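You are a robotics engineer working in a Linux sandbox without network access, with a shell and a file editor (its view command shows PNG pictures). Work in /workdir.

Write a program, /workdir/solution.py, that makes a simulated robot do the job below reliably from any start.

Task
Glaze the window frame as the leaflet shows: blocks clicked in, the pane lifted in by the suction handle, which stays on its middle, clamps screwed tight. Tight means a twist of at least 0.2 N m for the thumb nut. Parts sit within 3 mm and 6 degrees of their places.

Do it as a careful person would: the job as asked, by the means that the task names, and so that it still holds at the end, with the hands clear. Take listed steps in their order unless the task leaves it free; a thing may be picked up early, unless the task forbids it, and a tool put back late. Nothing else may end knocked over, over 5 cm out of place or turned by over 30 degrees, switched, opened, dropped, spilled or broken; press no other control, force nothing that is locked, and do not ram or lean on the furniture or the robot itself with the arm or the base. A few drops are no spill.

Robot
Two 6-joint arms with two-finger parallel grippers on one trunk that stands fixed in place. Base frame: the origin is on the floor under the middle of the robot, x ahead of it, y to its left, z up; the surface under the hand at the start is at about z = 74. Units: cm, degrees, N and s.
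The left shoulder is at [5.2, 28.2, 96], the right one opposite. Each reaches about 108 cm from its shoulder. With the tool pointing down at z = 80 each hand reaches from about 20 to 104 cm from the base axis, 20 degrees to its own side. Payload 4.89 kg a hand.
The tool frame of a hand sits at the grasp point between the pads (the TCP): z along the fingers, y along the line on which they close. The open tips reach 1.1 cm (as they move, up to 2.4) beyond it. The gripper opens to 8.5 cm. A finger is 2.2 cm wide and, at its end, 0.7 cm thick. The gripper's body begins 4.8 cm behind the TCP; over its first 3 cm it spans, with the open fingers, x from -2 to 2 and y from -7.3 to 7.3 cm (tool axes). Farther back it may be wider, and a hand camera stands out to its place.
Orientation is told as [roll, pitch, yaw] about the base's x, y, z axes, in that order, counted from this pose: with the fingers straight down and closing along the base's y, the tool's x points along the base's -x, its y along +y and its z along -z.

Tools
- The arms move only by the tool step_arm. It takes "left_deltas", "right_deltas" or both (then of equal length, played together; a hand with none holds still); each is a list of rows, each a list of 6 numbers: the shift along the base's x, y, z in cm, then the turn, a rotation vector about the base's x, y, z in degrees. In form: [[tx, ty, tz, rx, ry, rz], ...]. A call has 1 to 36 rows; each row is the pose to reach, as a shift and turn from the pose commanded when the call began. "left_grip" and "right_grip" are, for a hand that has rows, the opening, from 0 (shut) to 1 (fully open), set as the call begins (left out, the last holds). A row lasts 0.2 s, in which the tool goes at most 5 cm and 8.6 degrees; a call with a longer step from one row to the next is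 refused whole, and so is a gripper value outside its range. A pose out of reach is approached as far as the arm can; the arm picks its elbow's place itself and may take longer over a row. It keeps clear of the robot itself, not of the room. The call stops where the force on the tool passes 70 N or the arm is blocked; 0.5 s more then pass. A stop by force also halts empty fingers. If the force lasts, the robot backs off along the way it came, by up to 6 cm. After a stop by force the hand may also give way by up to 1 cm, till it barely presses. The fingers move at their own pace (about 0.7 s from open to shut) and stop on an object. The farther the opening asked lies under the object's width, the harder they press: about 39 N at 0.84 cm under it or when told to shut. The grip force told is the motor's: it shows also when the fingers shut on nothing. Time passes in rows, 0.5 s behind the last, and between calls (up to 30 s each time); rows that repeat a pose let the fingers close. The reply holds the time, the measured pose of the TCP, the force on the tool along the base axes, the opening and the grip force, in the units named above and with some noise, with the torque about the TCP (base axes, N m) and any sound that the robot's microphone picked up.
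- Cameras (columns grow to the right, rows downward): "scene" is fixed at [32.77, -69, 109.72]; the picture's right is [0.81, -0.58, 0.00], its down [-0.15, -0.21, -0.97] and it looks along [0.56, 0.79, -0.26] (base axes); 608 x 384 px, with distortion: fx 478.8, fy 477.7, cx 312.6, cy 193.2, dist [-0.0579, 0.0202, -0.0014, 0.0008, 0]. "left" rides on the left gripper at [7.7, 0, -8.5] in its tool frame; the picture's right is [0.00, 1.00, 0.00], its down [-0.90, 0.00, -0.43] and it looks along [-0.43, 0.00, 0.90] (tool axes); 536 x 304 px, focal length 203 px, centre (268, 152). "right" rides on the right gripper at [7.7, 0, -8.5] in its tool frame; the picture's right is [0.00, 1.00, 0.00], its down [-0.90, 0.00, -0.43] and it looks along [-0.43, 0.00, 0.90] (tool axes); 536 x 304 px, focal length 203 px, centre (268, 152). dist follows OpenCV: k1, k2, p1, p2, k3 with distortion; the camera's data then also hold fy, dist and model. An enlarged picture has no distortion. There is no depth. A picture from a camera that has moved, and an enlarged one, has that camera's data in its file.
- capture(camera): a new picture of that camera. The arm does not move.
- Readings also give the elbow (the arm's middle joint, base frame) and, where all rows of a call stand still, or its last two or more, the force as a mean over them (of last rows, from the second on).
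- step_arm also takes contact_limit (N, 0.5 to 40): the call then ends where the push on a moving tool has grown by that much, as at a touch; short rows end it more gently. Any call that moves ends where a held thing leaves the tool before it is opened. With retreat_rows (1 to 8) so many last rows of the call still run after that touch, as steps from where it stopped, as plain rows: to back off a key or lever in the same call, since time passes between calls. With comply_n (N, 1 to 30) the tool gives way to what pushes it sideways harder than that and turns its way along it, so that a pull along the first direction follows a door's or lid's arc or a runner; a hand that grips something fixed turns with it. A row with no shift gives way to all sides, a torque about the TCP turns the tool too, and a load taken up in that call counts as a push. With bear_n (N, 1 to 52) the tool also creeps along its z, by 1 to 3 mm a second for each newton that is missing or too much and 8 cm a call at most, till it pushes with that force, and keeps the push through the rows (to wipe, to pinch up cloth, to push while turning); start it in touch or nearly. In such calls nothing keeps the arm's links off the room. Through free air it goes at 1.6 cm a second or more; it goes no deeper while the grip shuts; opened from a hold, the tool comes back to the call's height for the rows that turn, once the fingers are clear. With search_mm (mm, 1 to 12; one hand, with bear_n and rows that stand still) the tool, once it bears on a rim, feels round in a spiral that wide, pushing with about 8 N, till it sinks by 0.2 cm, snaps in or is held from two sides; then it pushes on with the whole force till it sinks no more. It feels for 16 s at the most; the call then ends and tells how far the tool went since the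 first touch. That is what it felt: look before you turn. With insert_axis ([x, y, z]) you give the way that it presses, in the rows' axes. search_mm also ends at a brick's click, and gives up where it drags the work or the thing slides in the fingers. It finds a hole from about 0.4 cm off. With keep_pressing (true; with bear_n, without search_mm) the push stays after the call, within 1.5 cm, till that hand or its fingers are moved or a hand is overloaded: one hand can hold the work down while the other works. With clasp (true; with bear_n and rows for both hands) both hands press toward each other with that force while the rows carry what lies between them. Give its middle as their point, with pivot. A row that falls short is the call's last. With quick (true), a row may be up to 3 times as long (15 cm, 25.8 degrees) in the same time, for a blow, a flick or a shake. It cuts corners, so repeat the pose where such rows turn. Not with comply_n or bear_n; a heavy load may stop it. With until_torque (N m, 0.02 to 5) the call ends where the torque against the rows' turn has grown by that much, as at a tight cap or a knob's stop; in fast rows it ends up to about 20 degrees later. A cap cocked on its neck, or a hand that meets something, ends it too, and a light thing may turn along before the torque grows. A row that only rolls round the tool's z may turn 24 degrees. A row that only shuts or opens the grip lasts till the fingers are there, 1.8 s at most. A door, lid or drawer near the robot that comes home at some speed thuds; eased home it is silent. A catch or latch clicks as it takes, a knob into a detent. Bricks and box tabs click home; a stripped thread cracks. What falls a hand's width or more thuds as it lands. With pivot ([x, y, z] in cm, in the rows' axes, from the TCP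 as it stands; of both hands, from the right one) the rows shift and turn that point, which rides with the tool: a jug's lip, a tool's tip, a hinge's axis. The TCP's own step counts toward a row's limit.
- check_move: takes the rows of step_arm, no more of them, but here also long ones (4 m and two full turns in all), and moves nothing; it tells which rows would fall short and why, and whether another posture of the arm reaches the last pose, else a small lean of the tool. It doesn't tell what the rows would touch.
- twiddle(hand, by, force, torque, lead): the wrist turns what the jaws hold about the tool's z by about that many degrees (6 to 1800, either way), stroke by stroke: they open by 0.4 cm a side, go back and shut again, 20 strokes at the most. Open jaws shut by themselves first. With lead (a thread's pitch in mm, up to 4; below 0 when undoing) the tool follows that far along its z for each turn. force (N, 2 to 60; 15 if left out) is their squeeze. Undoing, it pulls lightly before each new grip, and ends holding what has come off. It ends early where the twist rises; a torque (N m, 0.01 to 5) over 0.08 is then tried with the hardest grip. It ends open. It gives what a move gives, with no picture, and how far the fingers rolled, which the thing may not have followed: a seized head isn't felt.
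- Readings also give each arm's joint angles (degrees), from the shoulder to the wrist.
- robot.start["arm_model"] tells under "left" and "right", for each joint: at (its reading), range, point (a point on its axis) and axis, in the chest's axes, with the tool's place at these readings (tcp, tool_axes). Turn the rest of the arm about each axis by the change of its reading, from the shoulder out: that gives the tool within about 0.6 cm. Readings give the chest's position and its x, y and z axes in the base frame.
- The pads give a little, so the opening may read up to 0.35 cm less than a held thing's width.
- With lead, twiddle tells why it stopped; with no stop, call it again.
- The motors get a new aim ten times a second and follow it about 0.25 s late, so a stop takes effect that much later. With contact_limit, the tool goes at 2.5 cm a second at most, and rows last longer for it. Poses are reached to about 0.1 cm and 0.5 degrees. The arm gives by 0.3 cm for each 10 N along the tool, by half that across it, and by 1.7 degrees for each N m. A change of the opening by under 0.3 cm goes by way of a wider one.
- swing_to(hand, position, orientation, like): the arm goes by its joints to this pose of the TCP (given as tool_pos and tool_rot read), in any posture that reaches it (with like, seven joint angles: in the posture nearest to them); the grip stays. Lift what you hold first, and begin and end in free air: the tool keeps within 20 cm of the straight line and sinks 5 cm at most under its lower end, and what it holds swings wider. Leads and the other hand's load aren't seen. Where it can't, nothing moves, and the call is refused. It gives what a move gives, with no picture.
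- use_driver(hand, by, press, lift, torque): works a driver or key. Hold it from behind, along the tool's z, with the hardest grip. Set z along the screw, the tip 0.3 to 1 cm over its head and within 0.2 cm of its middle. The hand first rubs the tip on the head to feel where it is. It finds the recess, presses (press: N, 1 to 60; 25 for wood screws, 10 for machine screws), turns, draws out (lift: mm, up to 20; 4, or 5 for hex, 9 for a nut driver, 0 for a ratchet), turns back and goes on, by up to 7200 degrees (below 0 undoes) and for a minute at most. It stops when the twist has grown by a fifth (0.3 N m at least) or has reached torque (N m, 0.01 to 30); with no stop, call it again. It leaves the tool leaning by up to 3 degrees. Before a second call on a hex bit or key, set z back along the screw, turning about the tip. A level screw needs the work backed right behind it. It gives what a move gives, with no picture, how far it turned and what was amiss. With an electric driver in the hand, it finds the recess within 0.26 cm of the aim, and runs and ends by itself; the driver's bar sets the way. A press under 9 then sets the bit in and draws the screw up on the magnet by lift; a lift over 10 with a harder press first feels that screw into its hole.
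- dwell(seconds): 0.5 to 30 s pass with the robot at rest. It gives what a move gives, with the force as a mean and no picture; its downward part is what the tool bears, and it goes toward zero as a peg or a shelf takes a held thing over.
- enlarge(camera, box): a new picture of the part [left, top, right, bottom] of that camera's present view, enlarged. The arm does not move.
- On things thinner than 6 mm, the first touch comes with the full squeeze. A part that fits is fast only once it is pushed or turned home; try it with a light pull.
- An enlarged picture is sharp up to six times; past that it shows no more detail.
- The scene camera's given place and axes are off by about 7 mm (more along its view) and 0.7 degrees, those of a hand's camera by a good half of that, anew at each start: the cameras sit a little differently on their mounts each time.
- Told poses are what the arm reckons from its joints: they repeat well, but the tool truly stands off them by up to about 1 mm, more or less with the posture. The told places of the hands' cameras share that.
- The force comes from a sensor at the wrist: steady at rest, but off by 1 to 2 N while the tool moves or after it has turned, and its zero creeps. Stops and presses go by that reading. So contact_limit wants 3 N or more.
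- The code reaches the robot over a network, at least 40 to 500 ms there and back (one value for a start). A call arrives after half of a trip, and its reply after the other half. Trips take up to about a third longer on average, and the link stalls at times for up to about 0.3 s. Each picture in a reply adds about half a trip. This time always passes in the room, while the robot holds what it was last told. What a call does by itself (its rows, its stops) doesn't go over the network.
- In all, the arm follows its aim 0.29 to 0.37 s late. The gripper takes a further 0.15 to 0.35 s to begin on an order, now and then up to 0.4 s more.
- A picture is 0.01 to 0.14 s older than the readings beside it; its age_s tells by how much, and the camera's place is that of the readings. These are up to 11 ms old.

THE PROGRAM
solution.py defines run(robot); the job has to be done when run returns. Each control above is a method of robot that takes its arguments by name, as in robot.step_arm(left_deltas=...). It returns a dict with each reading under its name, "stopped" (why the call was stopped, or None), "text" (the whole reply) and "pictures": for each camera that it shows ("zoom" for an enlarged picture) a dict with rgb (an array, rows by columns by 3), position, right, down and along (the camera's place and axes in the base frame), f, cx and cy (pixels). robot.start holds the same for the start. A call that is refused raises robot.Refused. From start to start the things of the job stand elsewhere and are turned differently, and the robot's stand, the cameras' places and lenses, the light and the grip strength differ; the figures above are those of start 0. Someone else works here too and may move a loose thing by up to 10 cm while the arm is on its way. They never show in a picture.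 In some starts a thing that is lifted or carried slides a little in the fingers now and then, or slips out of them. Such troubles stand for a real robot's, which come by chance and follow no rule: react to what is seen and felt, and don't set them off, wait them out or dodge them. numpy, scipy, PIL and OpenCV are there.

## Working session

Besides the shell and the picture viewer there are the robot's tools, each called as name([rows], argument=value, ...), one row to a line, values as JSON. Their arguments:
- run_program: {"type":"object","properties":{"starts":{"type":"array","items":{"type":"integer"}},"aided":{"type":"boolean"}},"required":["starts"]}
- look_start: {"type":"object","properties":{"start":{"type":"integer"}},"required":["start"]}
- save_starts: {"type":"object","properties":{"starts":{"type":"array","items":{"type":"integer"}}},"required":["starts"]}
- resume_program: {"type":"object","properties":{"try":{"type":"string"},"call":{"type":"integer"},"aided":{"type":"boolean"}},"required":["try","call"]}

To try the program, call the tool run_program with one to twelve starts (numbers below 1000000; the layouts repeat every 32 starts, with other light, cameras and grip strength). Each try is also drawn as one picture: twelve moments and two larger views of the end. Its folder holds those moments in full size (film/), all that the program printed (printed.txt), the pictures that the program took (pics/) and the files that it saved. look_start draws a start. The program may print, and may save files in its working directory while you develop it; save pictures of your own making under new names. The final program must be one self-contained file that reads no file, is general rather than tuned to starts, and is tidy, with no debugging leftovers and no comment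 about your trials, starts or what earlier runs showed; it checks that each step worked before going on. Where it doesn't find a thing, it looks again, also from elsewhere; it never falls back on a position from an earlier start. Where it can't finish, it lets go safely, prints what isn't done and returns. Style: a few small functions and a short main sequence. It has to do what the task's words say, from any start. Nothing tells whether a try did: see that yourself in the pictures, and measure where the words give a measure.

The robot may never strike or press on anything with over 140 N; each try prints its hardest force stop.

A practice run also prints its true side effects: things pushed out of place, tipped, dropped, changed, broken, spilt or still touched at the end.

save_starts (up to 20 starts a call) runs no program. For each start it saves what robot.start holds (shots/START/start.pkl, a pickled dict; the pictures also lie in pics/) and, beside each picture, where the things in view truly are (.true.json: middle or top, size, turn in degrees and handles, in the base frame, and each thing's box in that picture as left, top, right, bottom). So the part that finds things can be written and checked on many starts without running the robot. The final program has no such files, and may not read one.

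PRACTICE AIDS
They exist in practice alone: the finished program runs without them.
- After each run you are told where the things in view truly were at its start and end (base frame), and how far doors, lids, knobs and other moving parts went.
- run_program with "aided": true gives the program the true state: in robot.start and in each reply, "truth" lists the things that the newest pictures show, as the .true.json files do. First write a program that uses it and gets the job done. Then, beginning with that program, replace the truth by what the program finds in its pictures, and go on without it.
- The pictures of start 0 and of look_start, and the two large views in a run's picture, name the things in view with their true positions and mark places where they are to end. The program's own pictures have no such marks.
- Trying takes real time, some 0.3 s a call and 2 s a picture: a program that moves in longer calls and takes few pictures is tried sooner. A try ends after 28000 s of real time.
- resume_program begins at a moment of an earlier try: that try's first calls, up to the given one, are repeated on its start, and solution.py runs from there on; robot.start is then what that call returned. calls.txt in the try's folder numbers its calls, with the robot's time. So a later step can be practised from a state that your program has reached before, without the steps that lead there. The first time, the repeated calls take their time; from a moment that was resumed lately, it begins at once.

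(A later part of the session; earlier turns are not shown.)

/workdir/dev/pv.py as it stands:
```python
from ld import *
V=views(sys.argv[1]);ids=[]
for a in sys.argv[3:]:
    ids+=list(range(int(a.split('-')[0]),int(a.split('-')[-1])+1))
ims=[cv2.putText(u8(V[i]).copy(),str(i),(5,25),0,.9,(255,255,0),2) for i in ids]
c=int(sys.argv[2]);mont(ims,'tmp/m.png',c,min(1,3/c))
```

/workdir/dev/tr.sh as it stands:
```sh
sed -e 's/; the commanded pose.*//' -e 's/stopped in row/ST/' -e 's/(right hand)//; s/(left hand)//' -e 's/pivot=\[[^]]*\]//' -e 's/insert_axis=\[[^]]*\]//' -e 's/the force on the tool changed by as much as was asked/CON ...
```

run_program(starts=[96,97,98,99,101,102,103,104,105,107,109,110], aided=true)

```text
start 96: the program ran to its end; ended at 1224 s after 466 calls; force stops 0; side effects: none; picture: runs/019_start96/film.png
truly, at the start (base frame, cm): black-edged pane middle [84.5, 41.3, 78.7], turned -90.0 degrees; suction handle middle [68.4, 34.8, 76.9], turned 173.0 degrees; glass clamp middle [91.8, -17.5, 74.6], turned 155.0 degrees; glass clamp middle [78.6, -20.2, 74.6], turned -83.0 degrees; glass clamp middle [101.4, -15.8, 74.6], turned 76.0 degrees; glass clamp middle [99.4, -25.0, 74.6], turned -61.0 degrees; setting block middle [78.9, -9.6, 74.8], turned -10.0 degrees; thumb nut middle [92.7, -31.7, 74.8], turned -56.0 degrees; setting block middle [63.8, 0.1, 74.8], turned -22.0 degrees; thumb nut middle [87.8, -24.2, 74.8], turned -86.0 degrees; setting block middle [73.9, -12.4, 74.8], turned -62.0 degrees; thumb nut middle [62.0, -11.8, 74.8], turned 69.0 degrees; setting block middle [86.7, -14.9, 74.8], turned 145.0 degrees; thumb nut middle [78.1, -31.6, 74.8], turned 63.0 degrees
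truly, at the end (base frame, cm): black-edged pane middle [80.6, 10.4, 78.9], turned -90.0 degrees; suction handle middle [80.5, 11.0, 81.7], turned -90.0 degrees; glass clamp middle [88.8, 7.0, 79.7], turned 90.0 degrees; glass clamp middle [89.0, 15.6, 79.7], turned 90.0 degrees; glass clamp middle [72.1, 4.9, 79.7], turned -90.0 degrees; glass clamp middle [72.2, 15.6, 79.7], turned -90.0 degrees; thumb nut middle [70.8, 5.0, 81.1], turned 113.0 degrees; thumb nut middle [70.8, 15.6, 81.1], turned 76.0 degrees; setting block middle [86.2, 7.0, 77.9], turned -90.0 degrees; thumb nut middle [90.2, 15.6, 81.1], turned -124.0 degrees; thumb nut middle [90.2, 7.0, 81.1], turned 112.0 degrees
All parts are fitted.
clock 1224.3 calls 466 pics 71 cpu 45

start 97: the program ran to its end; ended at 1180 s after 478 calls; force stops 0; side effects: none; picture: runs/019_start97/film.png
truly, at the start (base frame, cm): black-edged pane middle [84.5, 31.3, 78.7], turned -90.0 degrees; suction handle middle [64.2, 28.0, 76.9], turned -115.0 degrees; glass clamp middle [92.2, -23.1, 74.6], turned -130.0 degrees; glass clamp middle [84.3, -28.9, 74.6], turned 65.0 degrees; glass clamp middle [83.9, -38.6, 74.6], turned 115.0 degrees; glass clamp middle [91.0, -45.3, 74.6], turned -22.0 degrees; setting block middle [71.6, -19.2, 74.8], turned 145.0 degrees; thumb nut middle [85.6, -20.6, 74.8], turned -93.0 degrees; setting block middle [62.7, -13.3, 74.8], turned -111.0 degrees; thumb nut middle [63.9, -24.5, 74.8], turned 17.0 degrees; setting block middle [75.8, -22.0, 74.8], turned -15.0 degrees; thumb nut middle [69.8, -52.5, 74.8], turned 45.0 degrees; setting block middle [69.8, -33.3, 74.8], turned -134.0 degrees; thumb nut middle [72.3, -38.7, 74.8], turned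 -120.0 degrees
truly, at the end (base frame, cm): black-edged pane middle [80.5, 0.4, 78.9], turned -90.0 degrees; suction handle middle [80.5, 1.0, 81.7], turned -90.0 degrees; glass clamp middle [72.2, 5.6, 79.7], turned -90.0 degrees; glass clamp middle [89.0, -3.0, 79.7], turned 90.0 degrees; glass clamp middle [88.8, 5.6, 79.7], turned 90.0 degrees; glass clamp middle [72.2, -4.9, 79.7], turned -90.0 degrees; thumb nut middle [70.8, -5.0, 81.1], turned 55.0 degrees; thumb nut middle [90.2, 5.6, 81.1], turned 66.0 degrees; setting block middle [74.8, -5.0, 77.9], turned -90.0 degrees; thumb nut middle [90.2, -3.0, 81.1], turned 129.0 degrees; setting block middle [86.2, -3.0, 77.9], turned -89.0 degrees; thumb nut middle [70.8, 5.6, 81.1], turned 51.0 degrees
Beginning this step anew: the glass clamp is not where it was
All parts are fitted.
clock 1179.7 calls 478 pics 82 cpu 50

start 98: the program ran to its end; ended at 1383 s after 585 calls; force stops 0; side effects: none; picture: runs/019_start98/film.png
truly, at the start (base frame, cm): black-edged pane middle [89.5, 31.3, 78.7], turned -90.0 degrees; suction handle middle [68.6, 17.7, 76.6], turned 63.0 degrees; glass clamp middle [106.8, -13.8, 74.6], turned -56.0 degrees; glass clamp middle [90.3, -34.3, 74.6], turned -127.0 degrees; glass clamp middle [94.7, -23.4, 74.6], turned -141.0 degrees; glass clamp middle [103.6, -31.0, 74.6], turned 73.0 degrees; setting block middle [86.9, -22.3, 74.8], turned 49.0 degrees; thumb nut middle [74.8, -23.2, 74.8], turned 34.0 degrees; setting block middle [80.6, -21.7, 74.8], turned -2.0 degrees; thumb nut middle [78.9, -37.5, 74.8], turned -21.0 degrees; setting block middle [67.5, -20.0, 74.8], turned 120.0 degrees; thumb nut middle [67.9, -15.3, 74.8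], turned 123.0 degrees; setting block middle [77.5, -28.3, 74.8], turned -101.0 degrees; thumb nut middle [84.5, -47.3, 74.8], turned 157.0 degrees
truly, at the end (base frame, cm): black-edged pane middle [85.4, 0.4, 78.9], turned -90.0 degrees; suction handle middle [85.5, 0.9, 81.7], turned 91.0 degrees; glass clamp middle [77.2, -5.0, 79.7], turned -90.0 degrees; glass clamp middle [93.8, -3.0, 79.7], turned 90.0 degrees; glass clamp middle [77.1, 5.7, 79.7], turned -90.0 degrees; glass clamp middle [93.8, 5.6, 79.7], turned 90.0 degrees; setting block middle [79.8, 5.6, 77.9], turned 90.0 degrees; thumb nut middle [95.2, -3.0, 81.1], turned 69.0 degrees; setting block middle [79.8, -5.0, 77.9], turned -90.0 degrees; thumb nut middle [75.8, 5.6, 81.1], turned 158.0 degrees; thumb nut middle [95.2, 5.6, 81.1], turned 154.0 degrees; setting block middle [91.2, -3.0, 77.9], turned -90.0 degrees; thumb nut middle [75.8, -5.0, 81.1], turned -34.0 degrees
Beginning this step anew: the setting block did not go home
All parts are fitted.
clock 1382.5 calls 585 pics 97 cpu 62

start 99: the program ran to its end; ended at 1381 s after 559 calls; force stops 1, the hardest at 70 N; side effects: none; picture: runs/019_start99/film.png
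truly, at the start (base frame, cm): black-edged pane middle [89.5, 26.3, 78.7], turned -90.0 degrees; suction handle middle [67.8, 14.8, 76.6], turned -98.0 degrees; glass clamp middle [99.0, -32.7, 74.6], turned 16.0 degrees; glass clamp middle [83.2, -47.6, 74.6], turned 91.0 degrees; glass clamp middle [106.4, -35.1, 74.6], turned 43.0 degrees; glass clamp middle [85.3, -59.3, 74.6], turned 31.0 degrees; setting block middle [88.5, -34.1, 74.8], turned 150.0 degrees; thumb nut middle [70.1, -31.9, 74.8], turned 123.0 degrees; setting block middle [81.0, -25.2, 74.8], turned 24.0 degrees; thumb nut middle [76.9, -50.0, 74.8], turned 108.0 degrees; setting block middle [83.2, -32.7, 74.8], turned 47.0 degrees; thumb nut middle [90.0, -47.8, 74.8], turned -133.0 degrees; setting block middle [85.4, -38.6, 74.8], turned -28.0 degrees; thumb nut middle [92.1, -26.1, 74.8], turned -11.0 degrees
truly, at the end (base frame, cm): black-edged pane middle [85.5, -4.6, 78.9], turned -90.0 degrees; suction handle middle [85.5, -4.0, 81.7], turned -90.0 degrees; glass clamp middle [77.1, 0.6, 79.7], turned -90.0 degrees; glass clamp middle [93.8, 0.7, 79.7], turned 90.0 degrees; glass clamp middle [77.2, -10.0, 79.7], turned -90.0 degrees; glass clamp middle [93.9, -7.9, 79.7], turned 90.0 degrees; setting block middle [79.8, -10.0, 77.9], turned 90.0 degrees; thumb nut middle [95.2, 0.6, 81.1], turned -172.0 degrees; setting block middle [91.2, -8.0, 77.9], turned 90.0 degrees; thumb nut middle [95.2, -8.0, 81.1], turned 169.0 degrees; setting block middle [91.2, 0.6, 77.9], turned 90.0 degrees; thumb nut middle [75.8, 0.6, 81.1], turned 35.0 degrees; thumb nut middle [75.8, -10.0, 81.1], turned 157.0 degrees
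Beginning this step anew: stopped in row 6 (left hand): the force on the tool passed its limit at 70 N (the readings are from after the stop); the commanded pose is now the measured one
Beginning this step anew: stopped in row 11 (right hand): the held thing left the tool; the commanded pose is now the measured one
All parts are fitted.
clock 1381.0 calls 559 pics 94 cpu 59

start 101: the program ran to its end; ended at 1292 s after 541 calls; force stops 0; side effects: none; picture: runs/019_start101/film.png
truly, at the start (base frame, cm): black-edged pane middle [89.5, 41.3, 78.7], turned -90.0 degrees; suction handle middle [70.8, 32.6, 76.8], turned -84.0 degrees; glass clamp middle [95.6, -15.6, 74.6], turned 177.0 degrees; glass clamp middle [87.2, -12.1, 74.6], turned -79.0 degrees; glass clamp middle [97.0, -25.6, 74.6], turned -68.0 degrees; glass clamp middle [89.9, -24.2, 74.6], turned -40.0 degrees; setting block middle [80.9, -10.7, 74.8], turned 161.0 degrees; thumb nut middle [102.1, -6.7, 74.8], turned -56.0 degrees; setting block middle [68.0, 2.4, 74.8], turned -6.0 degrees; thumb nut middle [75.3, -34.5, 74.8], turned 72.0 degrees; setting block middle [70.0, -14.0, 74.8], turned -129.0 degrees; thumb nut middle [81.3, -27.0, 74.8], turned 72.0 degrees; setting block middle [74.7, -19.2, 74.8], turned -119.0 degrees; thumb nut middle [66.7, -23.6, 74.8], turned -179.0 degrees
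truly, at the end (base frame, cm): black-edged pane middle [85.5, 10.5, 78.9], turned -90.0 degrees; suction handle middle [85.5, 11.0, 81.7], turned 90.0 degrees; glass clamp middle [93.8, 7.0, 79.7], turned 90.0 degrees; glass clamp middle [94.0, 15.6, 79.7], turned 90.0 degrees; glass clamp middle [77.1, 5.0, 79.7], turned -90.0 degrees; glass clamp middle [77.2, 15.7, 79.7], turned -90.0 degrees; setting block middle [79.8, 5.0, 77.9], turned 90.0 degrees; thumb nut middle [75.8, 5.0, 81.1], turned 43.0 degrees; thumb nut middle [75.8, 15.6, 81.1], turned -114.0 degrees; setting block middle [91.2, 7.0, 77.9], turned -89.0 degrees; thumb nut middle [95.2, 7.0, 81.1], turned 114.0 degrees; thumb nut middle [95.2, 15.6, 81.1], turned -131.0 degrees
Beginning this step anew: the setting block is not where it was
All parts are fitted.
clock 1291.7 calls 541 pics 86 cpu 52

start 102: the program ran to its end; ended at 1181 s after 565 calls; force stops 0; side effects: none; picture: runs/019_start102/film.png
truly, at the start (base frame, cm): black-edged pane middle [89.5, 21.3, 78.7], turned -90.0 degrees; suction handle middle [66.1, 6.3, 76.6], turned -176.0 degrees; glass clamp middle [100.7, -30.0, 74.6], turned 3.0 degrees; glass clamp middle [98.3, -38.9, 74.6], turned -34.0 degrees; glass clamp middle [83.7, -42.6, 74.6], turned 147.0 degrees; glass clamp middle [92.1, -51.0, 74.6], turned -78.0 degrees; setting block middle [84.6, -32.3, 74.8], turned 65.0 degrees; thumb nut middle [89.1, -35.2, 74.8], turned 23.0 degrees; setting block middle [68.4, -26.2, 74.8], turned 0.0 degrees; thumb nut middle [71.2, -50.8, 74.8], turned -41.0 degrees; setting block middle [71.2, -38.7, 74.8], turned -91.0 degrees; thumb nut middle [69.3, -30.3, 74.8], turned -26.0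 degrees; setting block middle [76.7, -35.9, 74.8], turned -38.0 degrees; thumb nut middle [101.6, -56.5, 74.8], turned -152.0 degrees
truly, at the end (base frame, cm): black-edged pane middle [85.5, -9.7, 78.9], turned -90.0 degrees; suction handle middle [85.5, -9.0, 81.7], turned 90.0 degrees; glass clamp middle [77.2, -14.9, 79.7], turned -90.0 degrees; glass clamp middle [77.2, -4.4, 79.7], turned -90.0 degrees; setting block middle [79.8, -15.0, 77.9], turned 90.0 degrees; thumb nut middle [75.8, -4.4, 81.1], turned -179.0 degrees; thumb nut middle [75.8, -15.0, 81.1], turned 12.0 degrees
Beginning this step anew: the setting block is not where it was
Beginning this step anew: stopped in row 11 (right hand): the held thing left the tool; the commanded pose is now the measured one
All parts are fitted.
clock 1181.4 calls 565 pics 105 cpu 62

start 103: the program ran to its end; ended at 1591 s after 596 calls; force stops 0; side effects: none; picture: runs/019_start103/film.png
truly, at the start (base frame, cm): black-edged pane middle [84.5, 36.3, 78.7], turned -90.0 degrees; suction handle middle [64.0, 19.4, 76.6], turned -47.0 degrees; glass clamp middle [91.0, -17.2, 74.6], turned 94.0 degrees; glass clamp middle [93.8, -25.4, 74.6], turned 7.0 degrees; glass clamp middle [82.2, -23.0, 74.6], turned -120.0 degrees; glass clamp middle [92.1, -39.4, 74.6], turned -137.0 degrees; setting block middle [79.5, -16.7, 74.8], turned 116.0 degrees; thumb nut middle [71.9, -30.6, 74.8], turned 108.0 degrees; setting block middle [74.1, -13.9, 74.8], turned 128.0 degrees; thumb nut middle [76.3, -41.4, 74.8], turned -151.0 degrees; setting block middle [65.0, -25.0, 74.8], turned -109.0 degrees; thumb nut middle [63.3, -15.4, 74.8], turned 54.0 degrees; setting block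 middle [68.1, -16.4, 74.8], turned -110.0 degrees; thumb nut middle [65.7, -35.1, 74.8], turned 138.0 degrees
truly, at the end (base frame, cm): black-edged pane middle [80.5, 5.4, 78.9], turned -90.0 degrees; suction handle middle [80.5, 6.0, 81.7], turned 90.0 degrees; glass clamp middle [88.8, 10.7, 79.7], turned 90.0 degrees; glass clamp middle [72.1, 0.0, 79.7], turned -90.0 degrees; glass clamp middle [88.8, 2.0, 79.7], turned 90.0 degrees; setting block middle [86.2, 2.0, 77.9], turned 90.0 degrees; thumb nut middle [70.8, 0.0, 81.1], turned 30.0 degrees; setting block middle [74.8, 0.0, 77.9], turned 90.0 degrees; thumb nut middle [90.2, 10.6, 81.1], turned -144.0 degrees; thumb nut middle [90.2, 2.0, 81.1], turned -160.0 degrees
Beginning this step anew: the setting block is not where it was
Beginning this step anew: the setting block did not go home
All parts are fitted.
clock 1590.7 calls 596 pics 131 cpu 68

start 104: the program ran to its end; ended at 1125 s after 482 calls; force stops 0; side effects: none; picture: runs/019_start104/film.png
truly, at the start (base frame, cm): black-edged pane middle [89.5, 21.3, 78.7], turned -90.0 degrees; suction handle middle [72.9, 19.4, 76.9], turned 105.0 degrees; glass clamp middle [94.0, -33.1, 74.6], turned 100.0 degrees; glass clamp middle [87.1, -40.3, 74.6], turned 119.0 degrees; glass clamp middle [93.3, -48.0, 74.6], turned 96.0 degrees; glass clamp middle [101.2, -48.7, 74.6], turned -29.0 degrees; setting block middle [83.3, -30.3, 74.8], turned -109.0 degrees; thumb nut middle [81.6, -59.4, 74.8], turned -76.0 degrees; setting block middle [69.3, -23.3, 74.8], turned -48.0 degrees; thumb nut middle [68.1, -27.6, 74.8], turned -179.0 degrees; setting block middle [75.3, -33.9, 74.8], turned 79.0 degrees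; thumb nut middle [82.4, -47.0, 74.8], turned 125.0 degrees; setting block middle [71.8, -38.1, 74.8], turned -51.0 degrees; thumb nut middle [72.1, -45.8, 74.8], turned -77.0 degrees
truly, at the end (base frame, cm): black-edged pane middle [85.5, -9.6, 78.9], turned -90.0 degrees; suction handle middle [85.6, -8.9, 81.7], turned 90.0 degrees; glass clamp middle [77.1, -4.4, 79.7], turned -90.0 degrees; glass clamp middle [93.8, -4.3, 79.7], turned 90.0 degrees; glass clamp middle [93.9, -12.9, 79.7], turned 90.0 degrees; glass clamp middle [77.0, -14.9, 79.7], turned -90.0 degrees; setting block middle [79.8, -15.0, 77.9], turned -90.0 degrees; thumb nut middle [75.8, -15.0, 81.1], turned 103.0 degrees; thumb nut middle [95.2, -4.4, 81.1], turned -137.0 degrees; thumb nut middle [75.8, -4.4, 81.1], turned 48.0 degrees; thumb nut middle [95.2, -13.0, 81.1], turned -20.0 degrees
All parts are fitted.
clock 1125.2 calls 482 pics 70 cpu 44

start 105: the program ran to its end; ended at 338 s after 195 calls; force stops 0; side effects: none; picture: runs/019_start105/film.png
truly, at the start (base frame, cm): black-edged pane middle [84.5, 31.3, 78.7], turned -90.0 degrees; suction handle middle [65.5, 27.8, 76.9], turned -30.0 degrees; glass clamp middle [84.1, -22.8, 74.6], turned -38.0 degrees; glass clamp middle [85.6, -31.6, 74.6], turned 111.0 degrees; glass clamp middle [100.9, -36.5, 74.6], turned 0.0 degrees; glass clamp middle [80.9, -41.2, 74.6], turned 24.0 degrees; setting block middle [73.0, -20.9, 74.8], turned 139.0 degrees; thumb nut middle [66.0, -35.8, 74.8], turned 123.0 degrees; setting block middle [66.5, -25.3, 74.8], turned -40.0 degrees; thumb nut middle [94.6, -18.0, 74.8], turned 127.0 degrees; setting block middle [77.8, -22.8, 74.8],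 turned 73.0 degrees; thumb nut middle [71.3, -51.5, 74.8], turned -155.0 degrees; setting block middle [79.8, -35.0, 74.8], turned 90.0 degrees; thumb nut middle [65.7, -18.2, 74.8], turned 77.0 degrees
truly, at the end (base frame, cm): black-edged pane middle [84.5, 31.3, 78.7], turned -90.0 degrees; suction handle middle [65.5, 27.8, 76.9], turned -30.0 degrees; glass clamp middle [84.1, -22.8, 74.6], turned -38.0 degrees; glass clamp middle [85.6, -31.6, 74.6], turned 111.0 degrees; glass clamp middle [100.9, -36.5, 74.6], turned 0.0 degrees; glass clamp middle [80.9, -41.2, 74.6], turned 24.0 degrees; setting block middle [74.8, 5.6, 77.9], turned 90.0 degrees; thumb nut middle [66.0, -35.8, 74.8], turned 123.0 degrees; setting block middle [86.2, 5.6, 77.9], turned -90.0 degrees; thumb nut middle [94.6, -18.0, 74.8], turned 127.0 degrees; setting block middle [74.8, -5.0, 77.9], turned 90.0 degrees; thumb nut middle [71.3, -51.5, 74.8], turned -155.0 degrees; setting block middle [86.2, -3.0, 77.9], turned 90.0 degrees; thumb nut middle [65.7, -18.2, 74.8], turned 77.0 degrees
Beginning this step anew: the setting block is not where it was
Beginning this step anew: no setting block is within reach
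Beginning this step anew: no setting block is within reach
Stopped: a step failed time and again. Not fitted: setting block, suction handle, pane, glass clamp, glass clamp, glass clamp, glass clamp, thumb nut, thumb nut, thumb nut, thumb nut.
clock 337.6 calls 195 pics 94 cpu 62

start 107: the program ran to its end; ended at 1062 s after 458 calls; force stops 0; side effects: none; picture: runs/019_start107/film.png
truly, at the start (base frame, cm): black-edged pane middle [84.5, 26.3, 78.7], turned -90.0 degrees; suction handle middle [61.3, 13.8, 76.6], turned 79.0 degrees; glass clamp middle [91.6, -23.9, 74.6], turned 73.0 degrees; glass clamp middle [86.8, -37.8, 74.6], turned 8.0 degrees; glass clamp middle [97.3, -45.0, 74.6], turned 178.0 degrees; glass clamp middle [81.2, -48.4, 74.6], turned -123.0 degrees; setting block middle [79.0, -25.6, 74.8], turned -103.0 degrees; thumb nut middle [68.8, -37.6, 74.8], turned 50.0 degrees; setting block middle [75.4, -24.3, 74.8], turned 80.0 degrees; thumb nut middle [63.3, -4.3, 74.8], turned -127.0 degrees; setting block middle [70.4, -30.5, 74.8], turned 179.0 degrees; thumb nut middle [62.8, -17.9, 74.8], turned 128.0 degrees; setting block middle [89.7, -29.4, 74.8], turned 116.0 degrees; thumb nut middle [78.0, -41.4, 74.8], turned 163.0 degrees
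truly, at the end (base frame, cm): black-edged pane middle [80.5, -4.7, 78.9], turned -90.0 degrees; suction handle middle [80.5, -4.0, 81.7], turned 90.0 degrees; glass clamp middle [72.0, -10.0, 79.7], turned -90.0 degrees; glass clamp middle [89.0, -7.9, 79.7], turned 90.0 degrees; glass clamp middle [72.0, 0.6, 79.7], turned -90.0 degrees; glass clamp middle [88.8, 0.6, 79.7], turned 90.0 degrees; setting block middle [86.2, 0.6, 77.9], turned -90.0 degrees; thumb nut middle [90.2, -8.0, 81.1], turned 130.0 degrees; thumb nut middle [70.8, 0.6, 81.1], turned 9.0 degrees; thumb nut middle [90.2, 0.6, 81.1], turned -179.0 degrees; setting block middle [74.8, 0.6, 77.9], turned 90.0 degrees; thumb nut middle [70.8, -10.0, 81.1], turned -29.0 degrees
All parts are fitted.
clock 1062.2 calls 458 pics 71 cpu 43

start 109: the program ran to its end; ended at 1311 s after 489 calls; force stops 0; side effects: none; picture: runs/019_start109/film.png
truly, at the start (base frame, cm): black-edged pane middle [84.5, 26.3, 78.7], turned -90.0 degrees; suction handle middle [67.8, 19.4, 76.9], turned -115.0 degrees; glass clamp middle [97.0, -25.5, 74.6], turned 81.0 degrees; glass clamp middle [93.9, -34.2, 74.6], turned 104.0 degrees; glass clamp middle [104.4, -29.1, 74.6], turned 171.0 degrees; glass clamp middle [98.9, -51.8, 74.6], turned 27.0 degrees; setting block middle [76.1, -26.9, 74.8], turned -165.0 degrees; thumb nut middle [67.5, -37.6, 74.8], turned 15.0 degrees; setting block middle [72.6, -30.9, 74.8], turned -137.0 degrees; thumb nut middle [84.4, -29.1, 74.8], turned -38.0 degrees; setting block middle [65.3, -30.7, 74.8], turned -1.0 degrees; thumb nut middle [78.0, -48.4, 74.8], turned 121.0 degrees; setting block middle [82.9, -36.1, 74.8], turned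 -71.0 degrees; thumb nut middle [62.8, -46.0, 74.8], turned -140.0 degrees
truly, at the end (base frame, cm): black-edged pane middle [80.6, -4.7, 78.9], turned -90.0 degrees; suction handle middle [80.6, -3.9, 81.7], turned 90.0 degrees; glass clamp middle [88.9, -7.9, 79.7], turned 90.0 degrees; glass clamp middle [88.9, 0.7, 79.7], turned 90.0 degrees; glass clamp middle [72.1, -10.0, 79.7], turned -90.0 degrees; glass clamp middle [72.1, 0.6, 79.7], turned -90.0 degrees; thumb nut middle [90.2, -8.0, 81.1], turned 103.0 degrees; setting block middle [86.2, 0.6, 77.9], turned -90.0 degrees; thumb nut middle [70.8, -10.0, 81.1], turned 121.0 degrees; setting block middle [86.2, -8.0, 77.9], turned 90.0 degrees; thumb nut middle [70.8, 0.6, 81.1], turned -69.0 degrees; thumb nut middle [90.2, 0.6, 81.1], turned -62.0 degrees
All parts are fitted.
clock 1311.1 calls 489 pics 73 cpu 42

start 110: the program ran to its end; ended at 1278 s after 535 calls; force stops 0; side effects: none; picture: runs/019_start110/film.png
truly, at the start (base frame, cm): black-edged pane middle [84.5, 31.3, 78.7], turned -90.0 degrees; suction handle middle [65.0, 26.2, 76.9], turned 54.0 degrees; glass clamp middle [79.2, -23.9, 74.6], turned -35.0 degrees; glass clamp middle [89.0, -22.5, 74.6], turned 41.0 degrees; glass clamp middle [102.8, -29.0, 74.6], turned -140.0 degrees; glass clamp middle [74.1, -41.5, 74.6], turned -1.0 degrees; setting block middle [76.0, -18.1, 74.8], turned 21.0 degrees; thumb nut middle [64.2, -26.3, 74.8], turned 74.0 degrees; setting block middle [62.4, -17.5, 74.8], turned -114.0 degrees; thumb nut middle [86.1, -37.9, 74.8], turned 88.0 degrees; setting block middle [73.4, -23.1, 74.8], turned -48.0 degrees; thumb nut middle [68.5, -38.6, 74.8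], turned 79.0 degrees; setting block middle [84.5, -29.4, 74.8], turned -88.0 degrees; thumb nut middle [101.1, -36.4, 74.8], turned 47.0 degrees
truly, at the end (base frame, cm): black-edged pane middle [80.4, 0.4, 78.9], turned -90.0 degrees; suction handle middle [80.5, 0.9, 81.7], turned 90.0 degrees; glass clamp middle [89.0, -3.0, 79.7], turned 90.0 degrees; glass clamp middle [72.0, 5.6, 79.7], turned -90.0 degrees; glass clamp middle [72.1, -5.0, 79.7], turned -90.0 degrees; glass clamp middle [88.8, 5.6, 79.7], turned 90.0 degrees; setting block middle [74.8, -5.0, 77.9], turned 91.0 degrees; thumb nut middle [90.2, 5.6, 81.1], turned 127.0 degrees; thumb nut middle [70.8, 5.6, 81.1], turned -99.0 degrees; setting block middle [86.2, -3.0, 77.9], turned -90.0 degrees; thumb nut middle [90.2, -3.0, 81.1], turned 152.0 degrees; thumb nut middle [70.8, -5.0, 81.1], turned -153.0 degrees
Beginning this step anew: the setting block did not go home
All parts are fitted.
clock 1278.3 calls 535 pics 96 cpu 52
```

```bash
cd /workdir && sh dev/tr.sh 019_start105 | grep -E 'PLAN|RETRY|press|sits|snap|pop|heard|click' | cut -c1-260 | head -30
```

```text
[71s c48 p27] PLAN setting block left [ 66.49 -25.17  74.02] [50.5 -0.   0. ] [86.2   5.67 77.12] [ 0.08 -0.    0.  ] fitting_plan tilts 0.0 0.0
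[91s c56 p29]   . l [86.23,5.61,80.46] [-0.3,0.2,0.2] F [0.5,-0.4,0.8] T [0.07,-0.02,0.03] w 2.2 30.6 contact_limit=12 n=14 heard: snap | ST 14 : CONTACT
[91s c56 p29] press setting block [-0.02 -0.07  0.05 -0.25  0.02  0.05]
[93s c59 p30] sits setting block [ 0.01 -0.04  0.    0.    0.   -0.26] 0.68 free [  0.23  -0.05   0.1   -0.45 -12.65  -0.18]
[93s c59 p30] PLAN setting block right [ 79.77 -34.83  74.02] [-0.11 -0.    0.  ] [86.21 -2.93 77.12] [ 0.08 -0.    0.  ] fitting_plan tilts 0.0 0.0
[115s c68 p32]   . r [86.12,-2.93,80.34] [-0.2,0.0,0.0] F [-1.1,-0.3,1.3] T [0.04,-0.06,0.02] w 2.2 30.8 contact_limit=12 n=13 heard: snap | ST 13 : CONTACT
[115s c68 p32] press setting block [ 0.04 -0.01 -0.03 -0.11  0.06 -0.22]
[118s c71 p33] sits setting block [ 0.04 -0.05  0.    0.    0.    0.11] 0.67 free [-0.09 -0.06  0.19 -0.91  0.01 -0.2 ]
[118s c71 p33] PLAN setting block right [ 73.02 -20.76  74.02] [48.74 -0.    0.  ] [74.8   5.66 77.12] [ 0.08 -0.    0.  ] fitting_plan tilts 0.0 0.0
[134s c79 p35]   . r [74.79,5.64,80.45] [0.1,0.4,0.2] F [0.0,-0.4,0.4] T [0.02,-0.04,0.01] w 2.2 31.0 contact_limit=12 n=14 heard: snap | ST 14 : CONTACT
[134s c79 p35] press setting block [ 0.04 -0.04 -0.04  0.09  0.15  0.13]
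[136s c82 p36] sits setting block [ 0.05 -0.01  0.    0.    0.    0.22] 0.67 free [-0.06 -0.    0.17  0.05 -0.27  0.26]
[136s c82 p36] PLAN setting block right [ 77.76 -22.65  74.02] [-16.9  -0.    0. ] [74.81 -4.94 77.12] [ 0.08 -0.    0.  ] fitting_plan tilts 0.0 0.0
[152s c90 p38]   . r [74.77,-4.96,80.37] [0.1,0.2,-0.3] F [-0.1,-0.6,1.2] T [0.09,0.0,-0.02] w 2.2 30.8 contact_limit=12 n=14 heard: snap | ST 14 : CONTACT
[152s c90 p38] press setting block [ 0.04 -0.05 -0.01 -0.09  0.18 -0.16]
[153s c91 p38]   . r [74.77,-4.96,80.37] [0.1,0.2,0.2] F [0.1,-0.1,-0.1] T [0.03,0.0,0.02] w 3.27 0.0 n=1 right_grip=0.39 heard: pop
[154s c93 p39] sits setting block [ 0.05 -0.02  0.    0.    0.    0.45] 0.65 free [-0.06 -0.02  0.17 -0.14 -0.09  0.33]
[154s c93 p39] PLAN setting block right [74.86 -4.96 77.12] [ 0.53 -0.    0.  ] [74.81 -4.94 77.12] [ 0.08 -0.    0.  ] fitting_plan tilts 0.0 0.0
[156s c95 p40] PLAN setting block right [75.1  -4.94 77.37] [  0.13 -17.96   0.41] [74.81 -4.94 77.12] [ 0.08 -0.    0.  ] fitting_plan tilts 17.97 0.0
[160s c97 p41] PLAN setting block right [75.37 -5.03 77.45] [-1.68 -5.17 -2.89] [62.    0.04 74.02] [-90.  30.   0.] staging_plan tilts 35.28 0.0
[163s c99 p42] PLAN setting block right [75.15 -5.   77.41] [  0.06 -27.06  -1.78] [74.81 -4.94 77.12] [ 0.08 -5.    0.  ] fitting_plan tilts 22.13 0.0
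[167s c101 p43] RETRY the setting block is not where it was
[194s c120 p56] RETRY no setting block is within reach
[237s c148 p73] RETRY no setting block is within reach
[256s c163 p85] PLAN setting block left [74.87 -4.88 77.76] [  0.11 -18.16  -1.11] [74.81 -4.94 77.12] [ 0.08 -0.    0.  ] fitting_plan tilts 18.19 0.0
[264s c166 p86] PLAN setting block right [75.27 -5.03 77.45] [-1.99 -1.71 -2.65] [62.    0.04 74.02] [90. 30.  0.] staging_plan tilts 31.81 0.0
[275s c169 p87] PLAN setting block right [75.05 -5.02 77.4 ] [ -0.04 -19.08  -2.91] [74.81 -4.94 77.12] [ 0.08 -0.    0.  ] fitting_plan tilts 19.29 0.0
[278s c171 p88] PLAN setting block right [75.43 -5.06 77.44] [178.56   6.46   2.57] [62.    0.04 74.02] [-90. -30.   0.] staging_plan tilts 36.54 0.0
[284s c173 p89] PLAN setting block left [75.47 -4.86 77.75] [179.96  33.06  -0.44] [62.    0.04 74.02] [-90. -30.   0.] staging_plan tilts 63.06 0.0
[292s c176 p90] PLAN setting block right [74.88 -4.87 77.82] [ 0.39 -0.    0.  ] [74.81 -4.94 77.12] [ 0.08 -0.    0.  ] fitting_plan tilts 0.0 0.0
```

```bash
cd /workdir && sh dev/tr.sh 019_start110 | grep -v ' res ' | grep -B32 -A3 'did not go home' | cut -c1-250
```

```text
[111s c66 p34] identify setting block 0.98 2.75 [86.73  5.54 77.41] [-179.98   33.43    1.58]
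[111s c66 p34]   TRUTH ident setting block est-true [ 0.09 -0.04  0.18] dyaw 0.02 tilt est/true 33.47 0 [86.2,5.6,77.9]
[111s c66 p34] hover [ 0.04 -0.02  0.01 -0.47 -4.56 -0.6 ]
[114s c67 p34]   . l [85.0,5.67,80.46] [-1.6,-23.4,-0.1] F [-0.5,0.6,0.0] T [-0.1,-0.07,-0.02] w 3.67 0.1 contact_limit=8 n=3 
[116s c68 p34]   . l [85.0,5.67,80.47] [-1.5,-23.4,-0.1] F [0.0,0.3,0.7] T [0.01,-0.03,0.01] w 2.2 39.9 n=1 left_grip=0.0 
[123s c69 p34]   . l [86.04,5.58,82.5] [0.0,10.1,-179.6] F [1.8,0.3,2.4] T [0.01,0.39,-0.07] w 2.2 39.5 n=28 
[123s c70 p35] load [-0.61  0.06  0.41  0.16  3.63 -0.21] 1.0
[123s c70 p35]   TRUTH load setting block est-true [0.25 0.03 0.66] dyaw 0.16 tilt est/true 3.73 34 [86.5,5.5,79.7]
[125s c71 p35]   . l [85.63,5.65,81.36] [-0.2,6.7,-179.7] F [2.8,-1.0,4.1] T [0.15,0.31,-0.05] w 2.2 39.7 n=4 
[127s c72 p35]   . l [85.75,5.64,81.03] [-0.4,7.2,-179.8] F [3.3,0.1,1.0] T [-0.04,-0.19,-0.04] w 2.2 39.0 contact_limit=12 n=14 ST 9 : CONTACT
[127s c72 p35] press setting block [ 0.14  0.02  0.95  0.27 -0.83 -0.09]
[145s c73 p35]   . l [85.84,5.68,80.95] [-0.6,5.5,179.7] F [-3.9,2.8,10.1] T [-0.01,0.07,-0.01] w 2.2 39.9 bear_n=12 search_mm=4  n=3 went: [0.08,0.0,-0.07]
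[147s c74 p35]   . l [85.84,5.6,80.93] [-0.7,5.4,179.7] F [-3.3,2.5,4.2] T [0.04,0.1,0.02] w 2.2 40.0 contact_limit=12 n=12 ST 7 : CONTACT
[147s c74 p35] press setting block [ 0.13 -0.01  0.83  0.57  0.97 -0.57]
[149s c75 p35]   . l [85.72,5.66,81.9] [-0.2,6.7,-179.8] F [-0.1,0.3,0.3] T [-0.04,-0.01,0.01] w 2.2 40.0 n=6 
[149s c76 p36] load [-0.03 -0.02 -0.07  0.09  0.47 -0.14] 1.0
[149s c76 p36]   TRUTH load setting block est-true [0.34 0.04 0.56] dyaw -0.16 tilt est/true 0.8 30 [86.0,5.6,79.1]
[150s c77 p36]   . l [85.67,5.57,81.5] [-0.2,6.1,-179.8] F [1.0,0.6,2.3] T [0.04,0.09,0.02] w 2.2 39.9 n=2 
[153s c78 p36]   . l [85.81,5.61,80.96] [-0.3,6.2,-179.9] F [1.3,1.9,2.2] T [0.09,-0.14,-0.05] w 2.2 39.6 contact_limit=12 n=15 ST 10 : CONTACT
[153s c78 p36] press setting block [ 0.19  0.01  0.81  0.1  -0.3  -0.36]
[159s c79 p36]   . l [85.88,5.65,80.99] [-0.1,4.8,179.9] F [-1.9,-0.3,1.8] T [0.07,-0.12,-0.02] w 2.2 39.6 bear_n=12 search_mm=4  n=3 went: [0.09,0.03,-0.01] | ST 3 : SANK
[161s c80 p36]   . l [85.88,5.63,80.99] [-0.2,4.8,179.9] F [-0.3,0.0,1.2] T [0.02,-0.02,-0.01] w 2.2 39.7 contact_limit=12 n=11 ST 7 : CONTACT
[161s c80 p36] press setting block [ 0.18  0.02  0.83 -0.01  1.1  -0.57]
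[163s c81 p36]   . l [85.7,5.59,81.95] [-0.2,5.6,-179.5] F [0.5,0.4,0.0] T [-0.05,0.07,0.01] w 2.2 39.4 n=6 
[163s c82 p37] load [ 0.03 -0.01  0.02  0.09  0.22 -0.12] 1.0
[163s c82 p37]   TRUTH load setting block est-true [ 0.34 -0.02  0.61] dyaw -0.99 tilt est/true 0.11 29 [85.9,5.6,79.1]
[164s c83 p37]   . l [85.69,5.63,81.32] [-0.3,5.6,-179.5] F [1.8,1.1,0.2] T [-0.01,0.21,0.0] w 2.2 39.7 n=2 
[167s c84 p37]   . l [85.8,5.65,81.02] [-0.1,6.6,-179.6] F [-0.3,0.6,2.0] T [-0.03,-0.2,-0.01] w 2.2 40.1 contact_limit=12 n=14 ST 10 : CONTACT
[167s c84 p37] press setting block [ 0.17  0.05  0.89 -0.17 -0.93 -0.2 ]
[172s c85 p37]   . l [85.86,5.66,80.98] [-0.2,4.9,179.6] F [-1.8,0.6,1.1] T [-0.04,-0.07,0.01] w 2.2 40.2 bear_n=12 search_mm=4  n=3 went: [0.07,0.01,-0.05] | ST 3 : SANK
[174s c86 p37]   . l [85.86,5.64,80.97] [-0.2,5.0,179.6] F [-0.5,-0.3,2.2] T [0.05,0.0,0.01] w 2.2 39.8 contact_limit=12 n=11 ST 7 : CONTACT
[174s c86 p37] press setting block [ 0.14  0.04  0.82 -0.08  0.67 -0.99]
[174s c86 p37] RETRY the setting block did not go home
[181s c87 p37]   . l [85.59,5.65,81.4] [-2.2,-28.0,0.4] F [-0.6,0.3,-2.6] T [-0.14,-0.32,0.04] w 2.2 40.0 n=28 
[183s c88 p37]   . l [85.57,5.63,81.04] [-2.0,-27.8,0.3] F [0.5,0.1,1.9] T [-0.02,0.02,-0.02] w 2.2 40.1 contact_limit=12 n=6 ST 6 : CONTACT
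[184s c89 p37]   . l [85.57,5.62,81.02] [-2.0,-27.8,0.3] F [0.2,0.1,0.6] T [-0.01,0.08,-0.01] w 3.28 0.1 n=1 left_grip=0.39 
```

```bash
cd /workdir && sh dev/tr.sh 019_start99 | grep -B16 -A6 'RETRY.*70 N' | cut -c1-250
```

```text
[184s c92 p38]   res [ 0.02 -0.03 -0.05  0.1  -0.1   0.  ]
[184s c93 p39] sits setting block [ 0.    0.    0.    0.    0.   -0.27] 0.67 free [-0.08  0.    0.13  0.11  0.19 -0.23]
[184s c93 p39]   TRUTH final setting block est-true [ 0.02 -0.03 -0.13] dyaw 0.1 tilt est/true 0.0 0 [79.8,-10.0,77.9]
[184s c93 p39] PLAN suction handle left [67.78 14.74 73.87] [-98.72  -0.     0.  ] [89.2 27.4 78.9] [-90.  -0.   0.] fitting_plan tilts 0.0 0.0
[188s c94 p39]   . r [52.0,-49.92,102.15] [-0.1,-0.3,0.0] F [-0.1,0.2,-1.6] T [-0.03,-0.01,-0.01] w 3.28 0.1 n=15 
[188s c94 p39]   res [-0.06  0.05  0.   -0.1  -0.3  -0.  ]
[193s c95 p39]   . l [67.8,14.69,81.84] [0.0,0.1,-98.7] F [-0.9,-1.7,0.3] T [0.31,-0.12,-0.04] w 3.28 0.0 n=14 left_grip=0.39 
[193s c95 p39]   res [ 0.02 -0.05 -0.04  0.1  -0.02  0.02]
[193s c96 p40] identify suction handle 0.93 2.82 [67.77 14.78 73.87] [81.64 -0.    0.  ]
[193s c96 p40]   TRUTH ident suction handle est-true [-0.03 -0.02 -0.13] dyaw -0.36 tilt est/true 0.0 0 [67.8,14.8,76.6]
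[193s c96 p40] hover [-0.02  0.04  0.    0.    0.    0.35]
[196s c97 p40]   . l [67.82,14.86,78.39] [0.1,0.1,-98.7] F [-0.2,-0.4,-0.3] T [0.04,-0.02,0.01] w 3.28 0.0 contact_limit=8 n=3 
[196s c97 p40]   res [ 0.05  0.08  0.01  0.08 -0.11 -0.34]
[198s c98 p40]   . l [67.78,14.89,78.38] [-0.2,-0.3,-98.6] F [-0.2,-0.2,0.0] T [0.0,0.05,0.02] w 1.8 42.7 n=1 left_grip=0.0 
[198s c98 p40]   res [ 0.01  0.11 -0.   -0.27  0.24 -0.24]
[200s c99 p40]   . l [68.42,15.14,78.67] [-3.0,-2.1,-98.0] F [-1.6,-1.1,-0.3] T [0.08,-0.15,0.02] w 1.8 42.7 n=17 stops so far: 1,the hardest at 70 N | ST 6 : the force on the tool passed its limit at 70 N (the readings are from after the stop)
[200s c99 p40] RETRY ST 6 : the force on the tool passed its limit at 70 N (the readings are from after the stop)
[202s c100 p40]   . l [67.61,14.74,79.44] [-0.9,-0.7,-98.7] F [0.2,-0.2,-1.1] T [0.02,0.04,0.0] w 1.8 43.4 n=6 stops so far: 1,the hardest at 70 N
[202s c100 p40]   res [-0.16 -0.04 -0.14 -0.56  0.99 -0.34]
[204s c101 p40]   . l [67.65,14.79,78.43] [0.0,-0.2,-98.2] F [0.0,-0.3,1.6] T [0.02,0.05,-0.01] w 1.8 42.9 contact_limit=8 n=6 stops so far: 1,the hardest at 70 N | ST 6 : CONTACT
[206s c102 p40]   . l [67.65,14.79,78.43] [0.0,-0.2,-98.2] F [0.0,-0.1,1.0] T [0.01,0.0,0.01] w 2.88 0.1 n=1 left_grip=0.34 stops so far: 1,the hardest at 70 N
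[206s c102 p40]   res [0. 0. 0. 0. 0. 0.]
[207s c103 p40]   . l [67.66,14.81,81.86] [0.0,-0.2,-98.2] F [-0.1,-0.3,0.4] T [0.04,-0.02,0.0] w 2.88 0.1 n=2 stops so far: 1,the hardest at 70 N
```

```bash
cd /workdir && python3 dev/pv.py 019_start99 2 1 40 41 42 53 54; grep -h -E 'heard.*pop' runs/01[4-9]*/trace.txt | sed 's/.* w //' | cut -c1-100 | sed 's/^[0-9. ]*//' | sed 's/n=[0-9]*//; s/[lr][a-z]*_grip=[0-9.]*/grip/; s/|.*//' | sort | uniq -c; grep -h -c 'heard: snap' runs/019*/trace.txt | tr '\n' ' '; for s in 96 97 98 99 101 102 103 104 105 107 109 110; do sh dev/tr.sh 019_start$s | grep -E 'heard' | head -5| cut -c1-170 | sed "s/^/$s /"; done | grep -B1 pop
```

```text
      6  grip heard: pop
      4  heard: pop
      2 contact_limit=12  heard: pop 
      2 contact_limit=8  heard: pop 
      1 contact_limit=8  heard: pop, snap 
4 4 6 4 4 4 4 5 4 4 6 4 98 [182s c93 p40]   . r [79.85,-5.05,80.49] [0.2,-0.1,0.1] F [0.3,-0.5,0.5] T [0.08,-0.01,0.02] w 2.21 35.9 contact_limit=12 n=14 heard: snap | ST 14 : CONTACT
98 [183s c94 p40]   . r [79.85,-5.05,80.49] [0.1,-0.1,-0.5] F [0.2,-0.5,-0.5] T [0.07,0.03,0.0] w 3.28 0.1 n=1 right_grip=0.39 heard: pop
--
103 [193s c96 p53]   . l [86.14,10.57,80.33] [0.1,-0.1,0.0] F [0.0,0.2,0.3] T [-0.05,0.03,-0.11] w 2.2 43.0 contact_limit=12 n=14 heard: snap | ST 14 : CONTACT
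103 [195s c97 p53]   . l [86.15,10.58,80.33] [0.1,-0.1,0.2] F [0.5,0.0,-0.2] T [0.0,0.08,0.0] w 3.28 0.0 n=1 left_grip=0.39 heard: pop
103 [220s c108 p57]   . r [85.2,10.7,80.39] [-1.1,-16.6,-0.4] F [0.8,3.1,-0.3] T [-0.01,-0.05,0.01] w 2.2 42.6 n=1 right_grip=0.0 heard: snap
103 [227s c109 p57]   . r [85.81,10.53,82.36] [-0.2,15.3,180.0] F [-0.7,-0.1,0.9] T [-0.1,-0.07,0.04] w 2.2 42.7 n=28 heard: pop
--
105 [152s c90 p38]   . r [74.77,-4.96,80.37] [0.1,0.2,-0.3] F [-0.1,-0.6,1.2] T [0.09,0.0,-0.02] w 2.2 30.8 contact_limit=12 n=14 heard: snap | ST 14 : CONTACT
105 [153s c91 p38]   . r [74.77,-4.96,80.37] [0.1,0.2,0.2] F [0.1,-0.1,-0.1] T [0.03,0.0,0.02] w 3.27 0.0 n=1 right_grip=0.39 heard: pop
--
110 [101s c57 p30]   . l [86.28,5.65,80.32] [0.0,-0.3,0.0] F [0.7,0.1,0.3] T [0.01,0.05,-0.03] w 2.2 39.8 contact_limit=12 n=14 heard: snap | ST 14 : CONTACT
110 [102s c58 p30]   . l [86.28,5.65,80.32] [0.0,-0.3,0.5] F [-0.5,0.1,0.4] T [-0.02,-0.08,-0.01] w 3.28 0.1 n=1 left_grip=0.39 heard: pop
```

View /workdir/tmp/m.png

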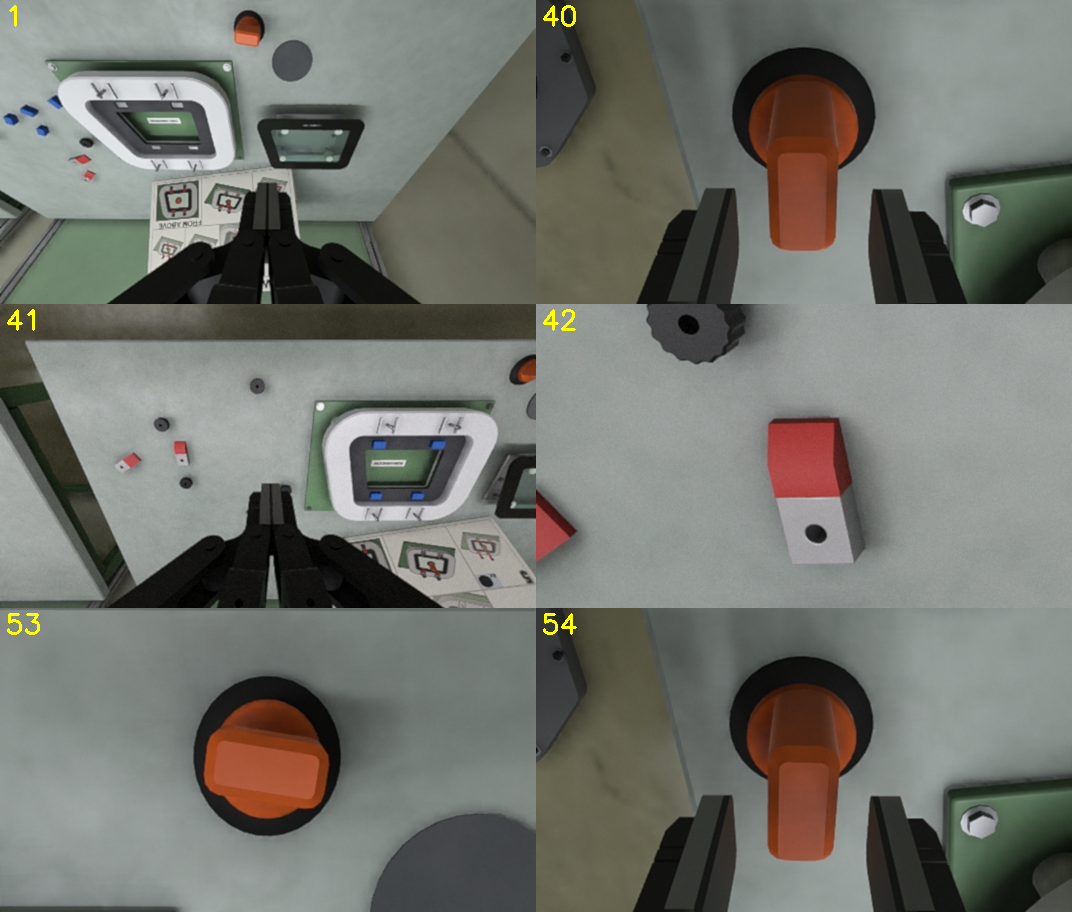

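```bash
cd /workdir && sed -n 96,103p runs/019_start99/calls.txt | cut -c1-1500; ls runs/019_start99 runs/019_start99/film; sh dev/tr.sh 019_start99 | grep -A14 'p54\] hover' | cut -c1-200
```

```text
96 193.0 s enlarge
97 196.5 s step_arm
98 198.3 s step_arm
99 200.1 s step_arm
100 202.3 s step_arm
101 204.5 s step_arm
102 206.0 s step_arm
103 207.4 s step_arm
runs/019_start99:
calls.txt
film
film.png
pics
printed.txt
solution.py
trace.txt
views.pkl

runs/019_start99/film:
00_0s.png
01_42s.png
02_100s.png
03_145s.png
04_211s.png
05_338s.png
06_471s.png
07_728s.png
08_854s.png
09_1001s.png
10_1241s.png
11_1381s.png
[242s c123 p54] hover [-0.01 -0.01  0.    0.    0.    0.2 ]
[246s c124 p54]   . l [67.67,14.65,78.37] [0.1,-0.3,-96.2] F [0.1,-0.1,0.7] T [0.01,0.03,0.0] w 3.28 0.0 contact_limit=8 n=3 stops so far: 1,the hardest at 70 N
[246s c124 p54]   res [ 0.01  0.01 -0.01 -0.31 -0.07  0.15]
[248s c125 p54]   . l [67.63,14.65,78.4] [-0.2,-0.3,-96.8] F [-2.4,0.0,1.0] T [0.03,0.18,-0.33] w 1.84 43.0 n=1 left_grip=0.0 stops so far: 1,the hardest at 70 N
[248s c125 p54]   res [-0.03  0.01  0.02 -0.28  0.23 -0.45]
[252s c126 p54]   . l [89.21,27.42,84.59] [0.3,-0.3,-90.1] F [0.1,-0.1,-0.4] T [-0.02,0.02,0.01] w 1.8 43.1 n=17 stops so far: 1,the hardest at 70 N
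[252s c126 p54]   res [ 0.01  0.02 -0.02 -0.3  -0.3  -0.1 ]
[252s c127 p55] pane [89.43 26.96 78.9 ] [89.99 -0.    0.  ] 0.56
[252s c128 p56] load [ 0.03  0.01  0.01  0.24  0.06 -0.08] 1.0
[252s c128 p56]   TRUTH load suction handle est-true [ 0.02 -0.02 -0.11] dyaw 0.82 tilt est/true 0.59 0 [89.2,27.4,82.8]
[255s c129 p56]   . l [89.47,26.96,83.92] [-0.1,0.0,-89.6] F [-0.1,0.5,-0.2] T [-0.08,0.0,0.0] w 1.8 42.2 n=3 stops so far: 1,the hardest at 70 N
[255s c129 p56]   res [ 0.03 -0.04  0.02  0.06 -0.14  0.32]
[258s c130 p56]   . l [89.48,26.98,83.31] [-0.1,0.0,-89.6] F [0.1,-0.2,0.9] T [0.03,-0.07,0.0] w 1.8 42.4 contact_limit=8 n=9 stops so far: 1,the hardest at 70 N | ST 9 : CONTACT
[258s c130 p56] press suction handle [ 0.05 -0.01 -0.09  0.06 -0.14  0.32]
[260s c131 p56]   . l [89.48,26.98,83.31] [-0.1,0.0,-89.6] F [-0.1,-0.2,0.3] T [0.01,-0.02,0.01] w 2.88 0.1 n=1 left_grip=0.34 stops so far: 1,the hardest at 70 N
```

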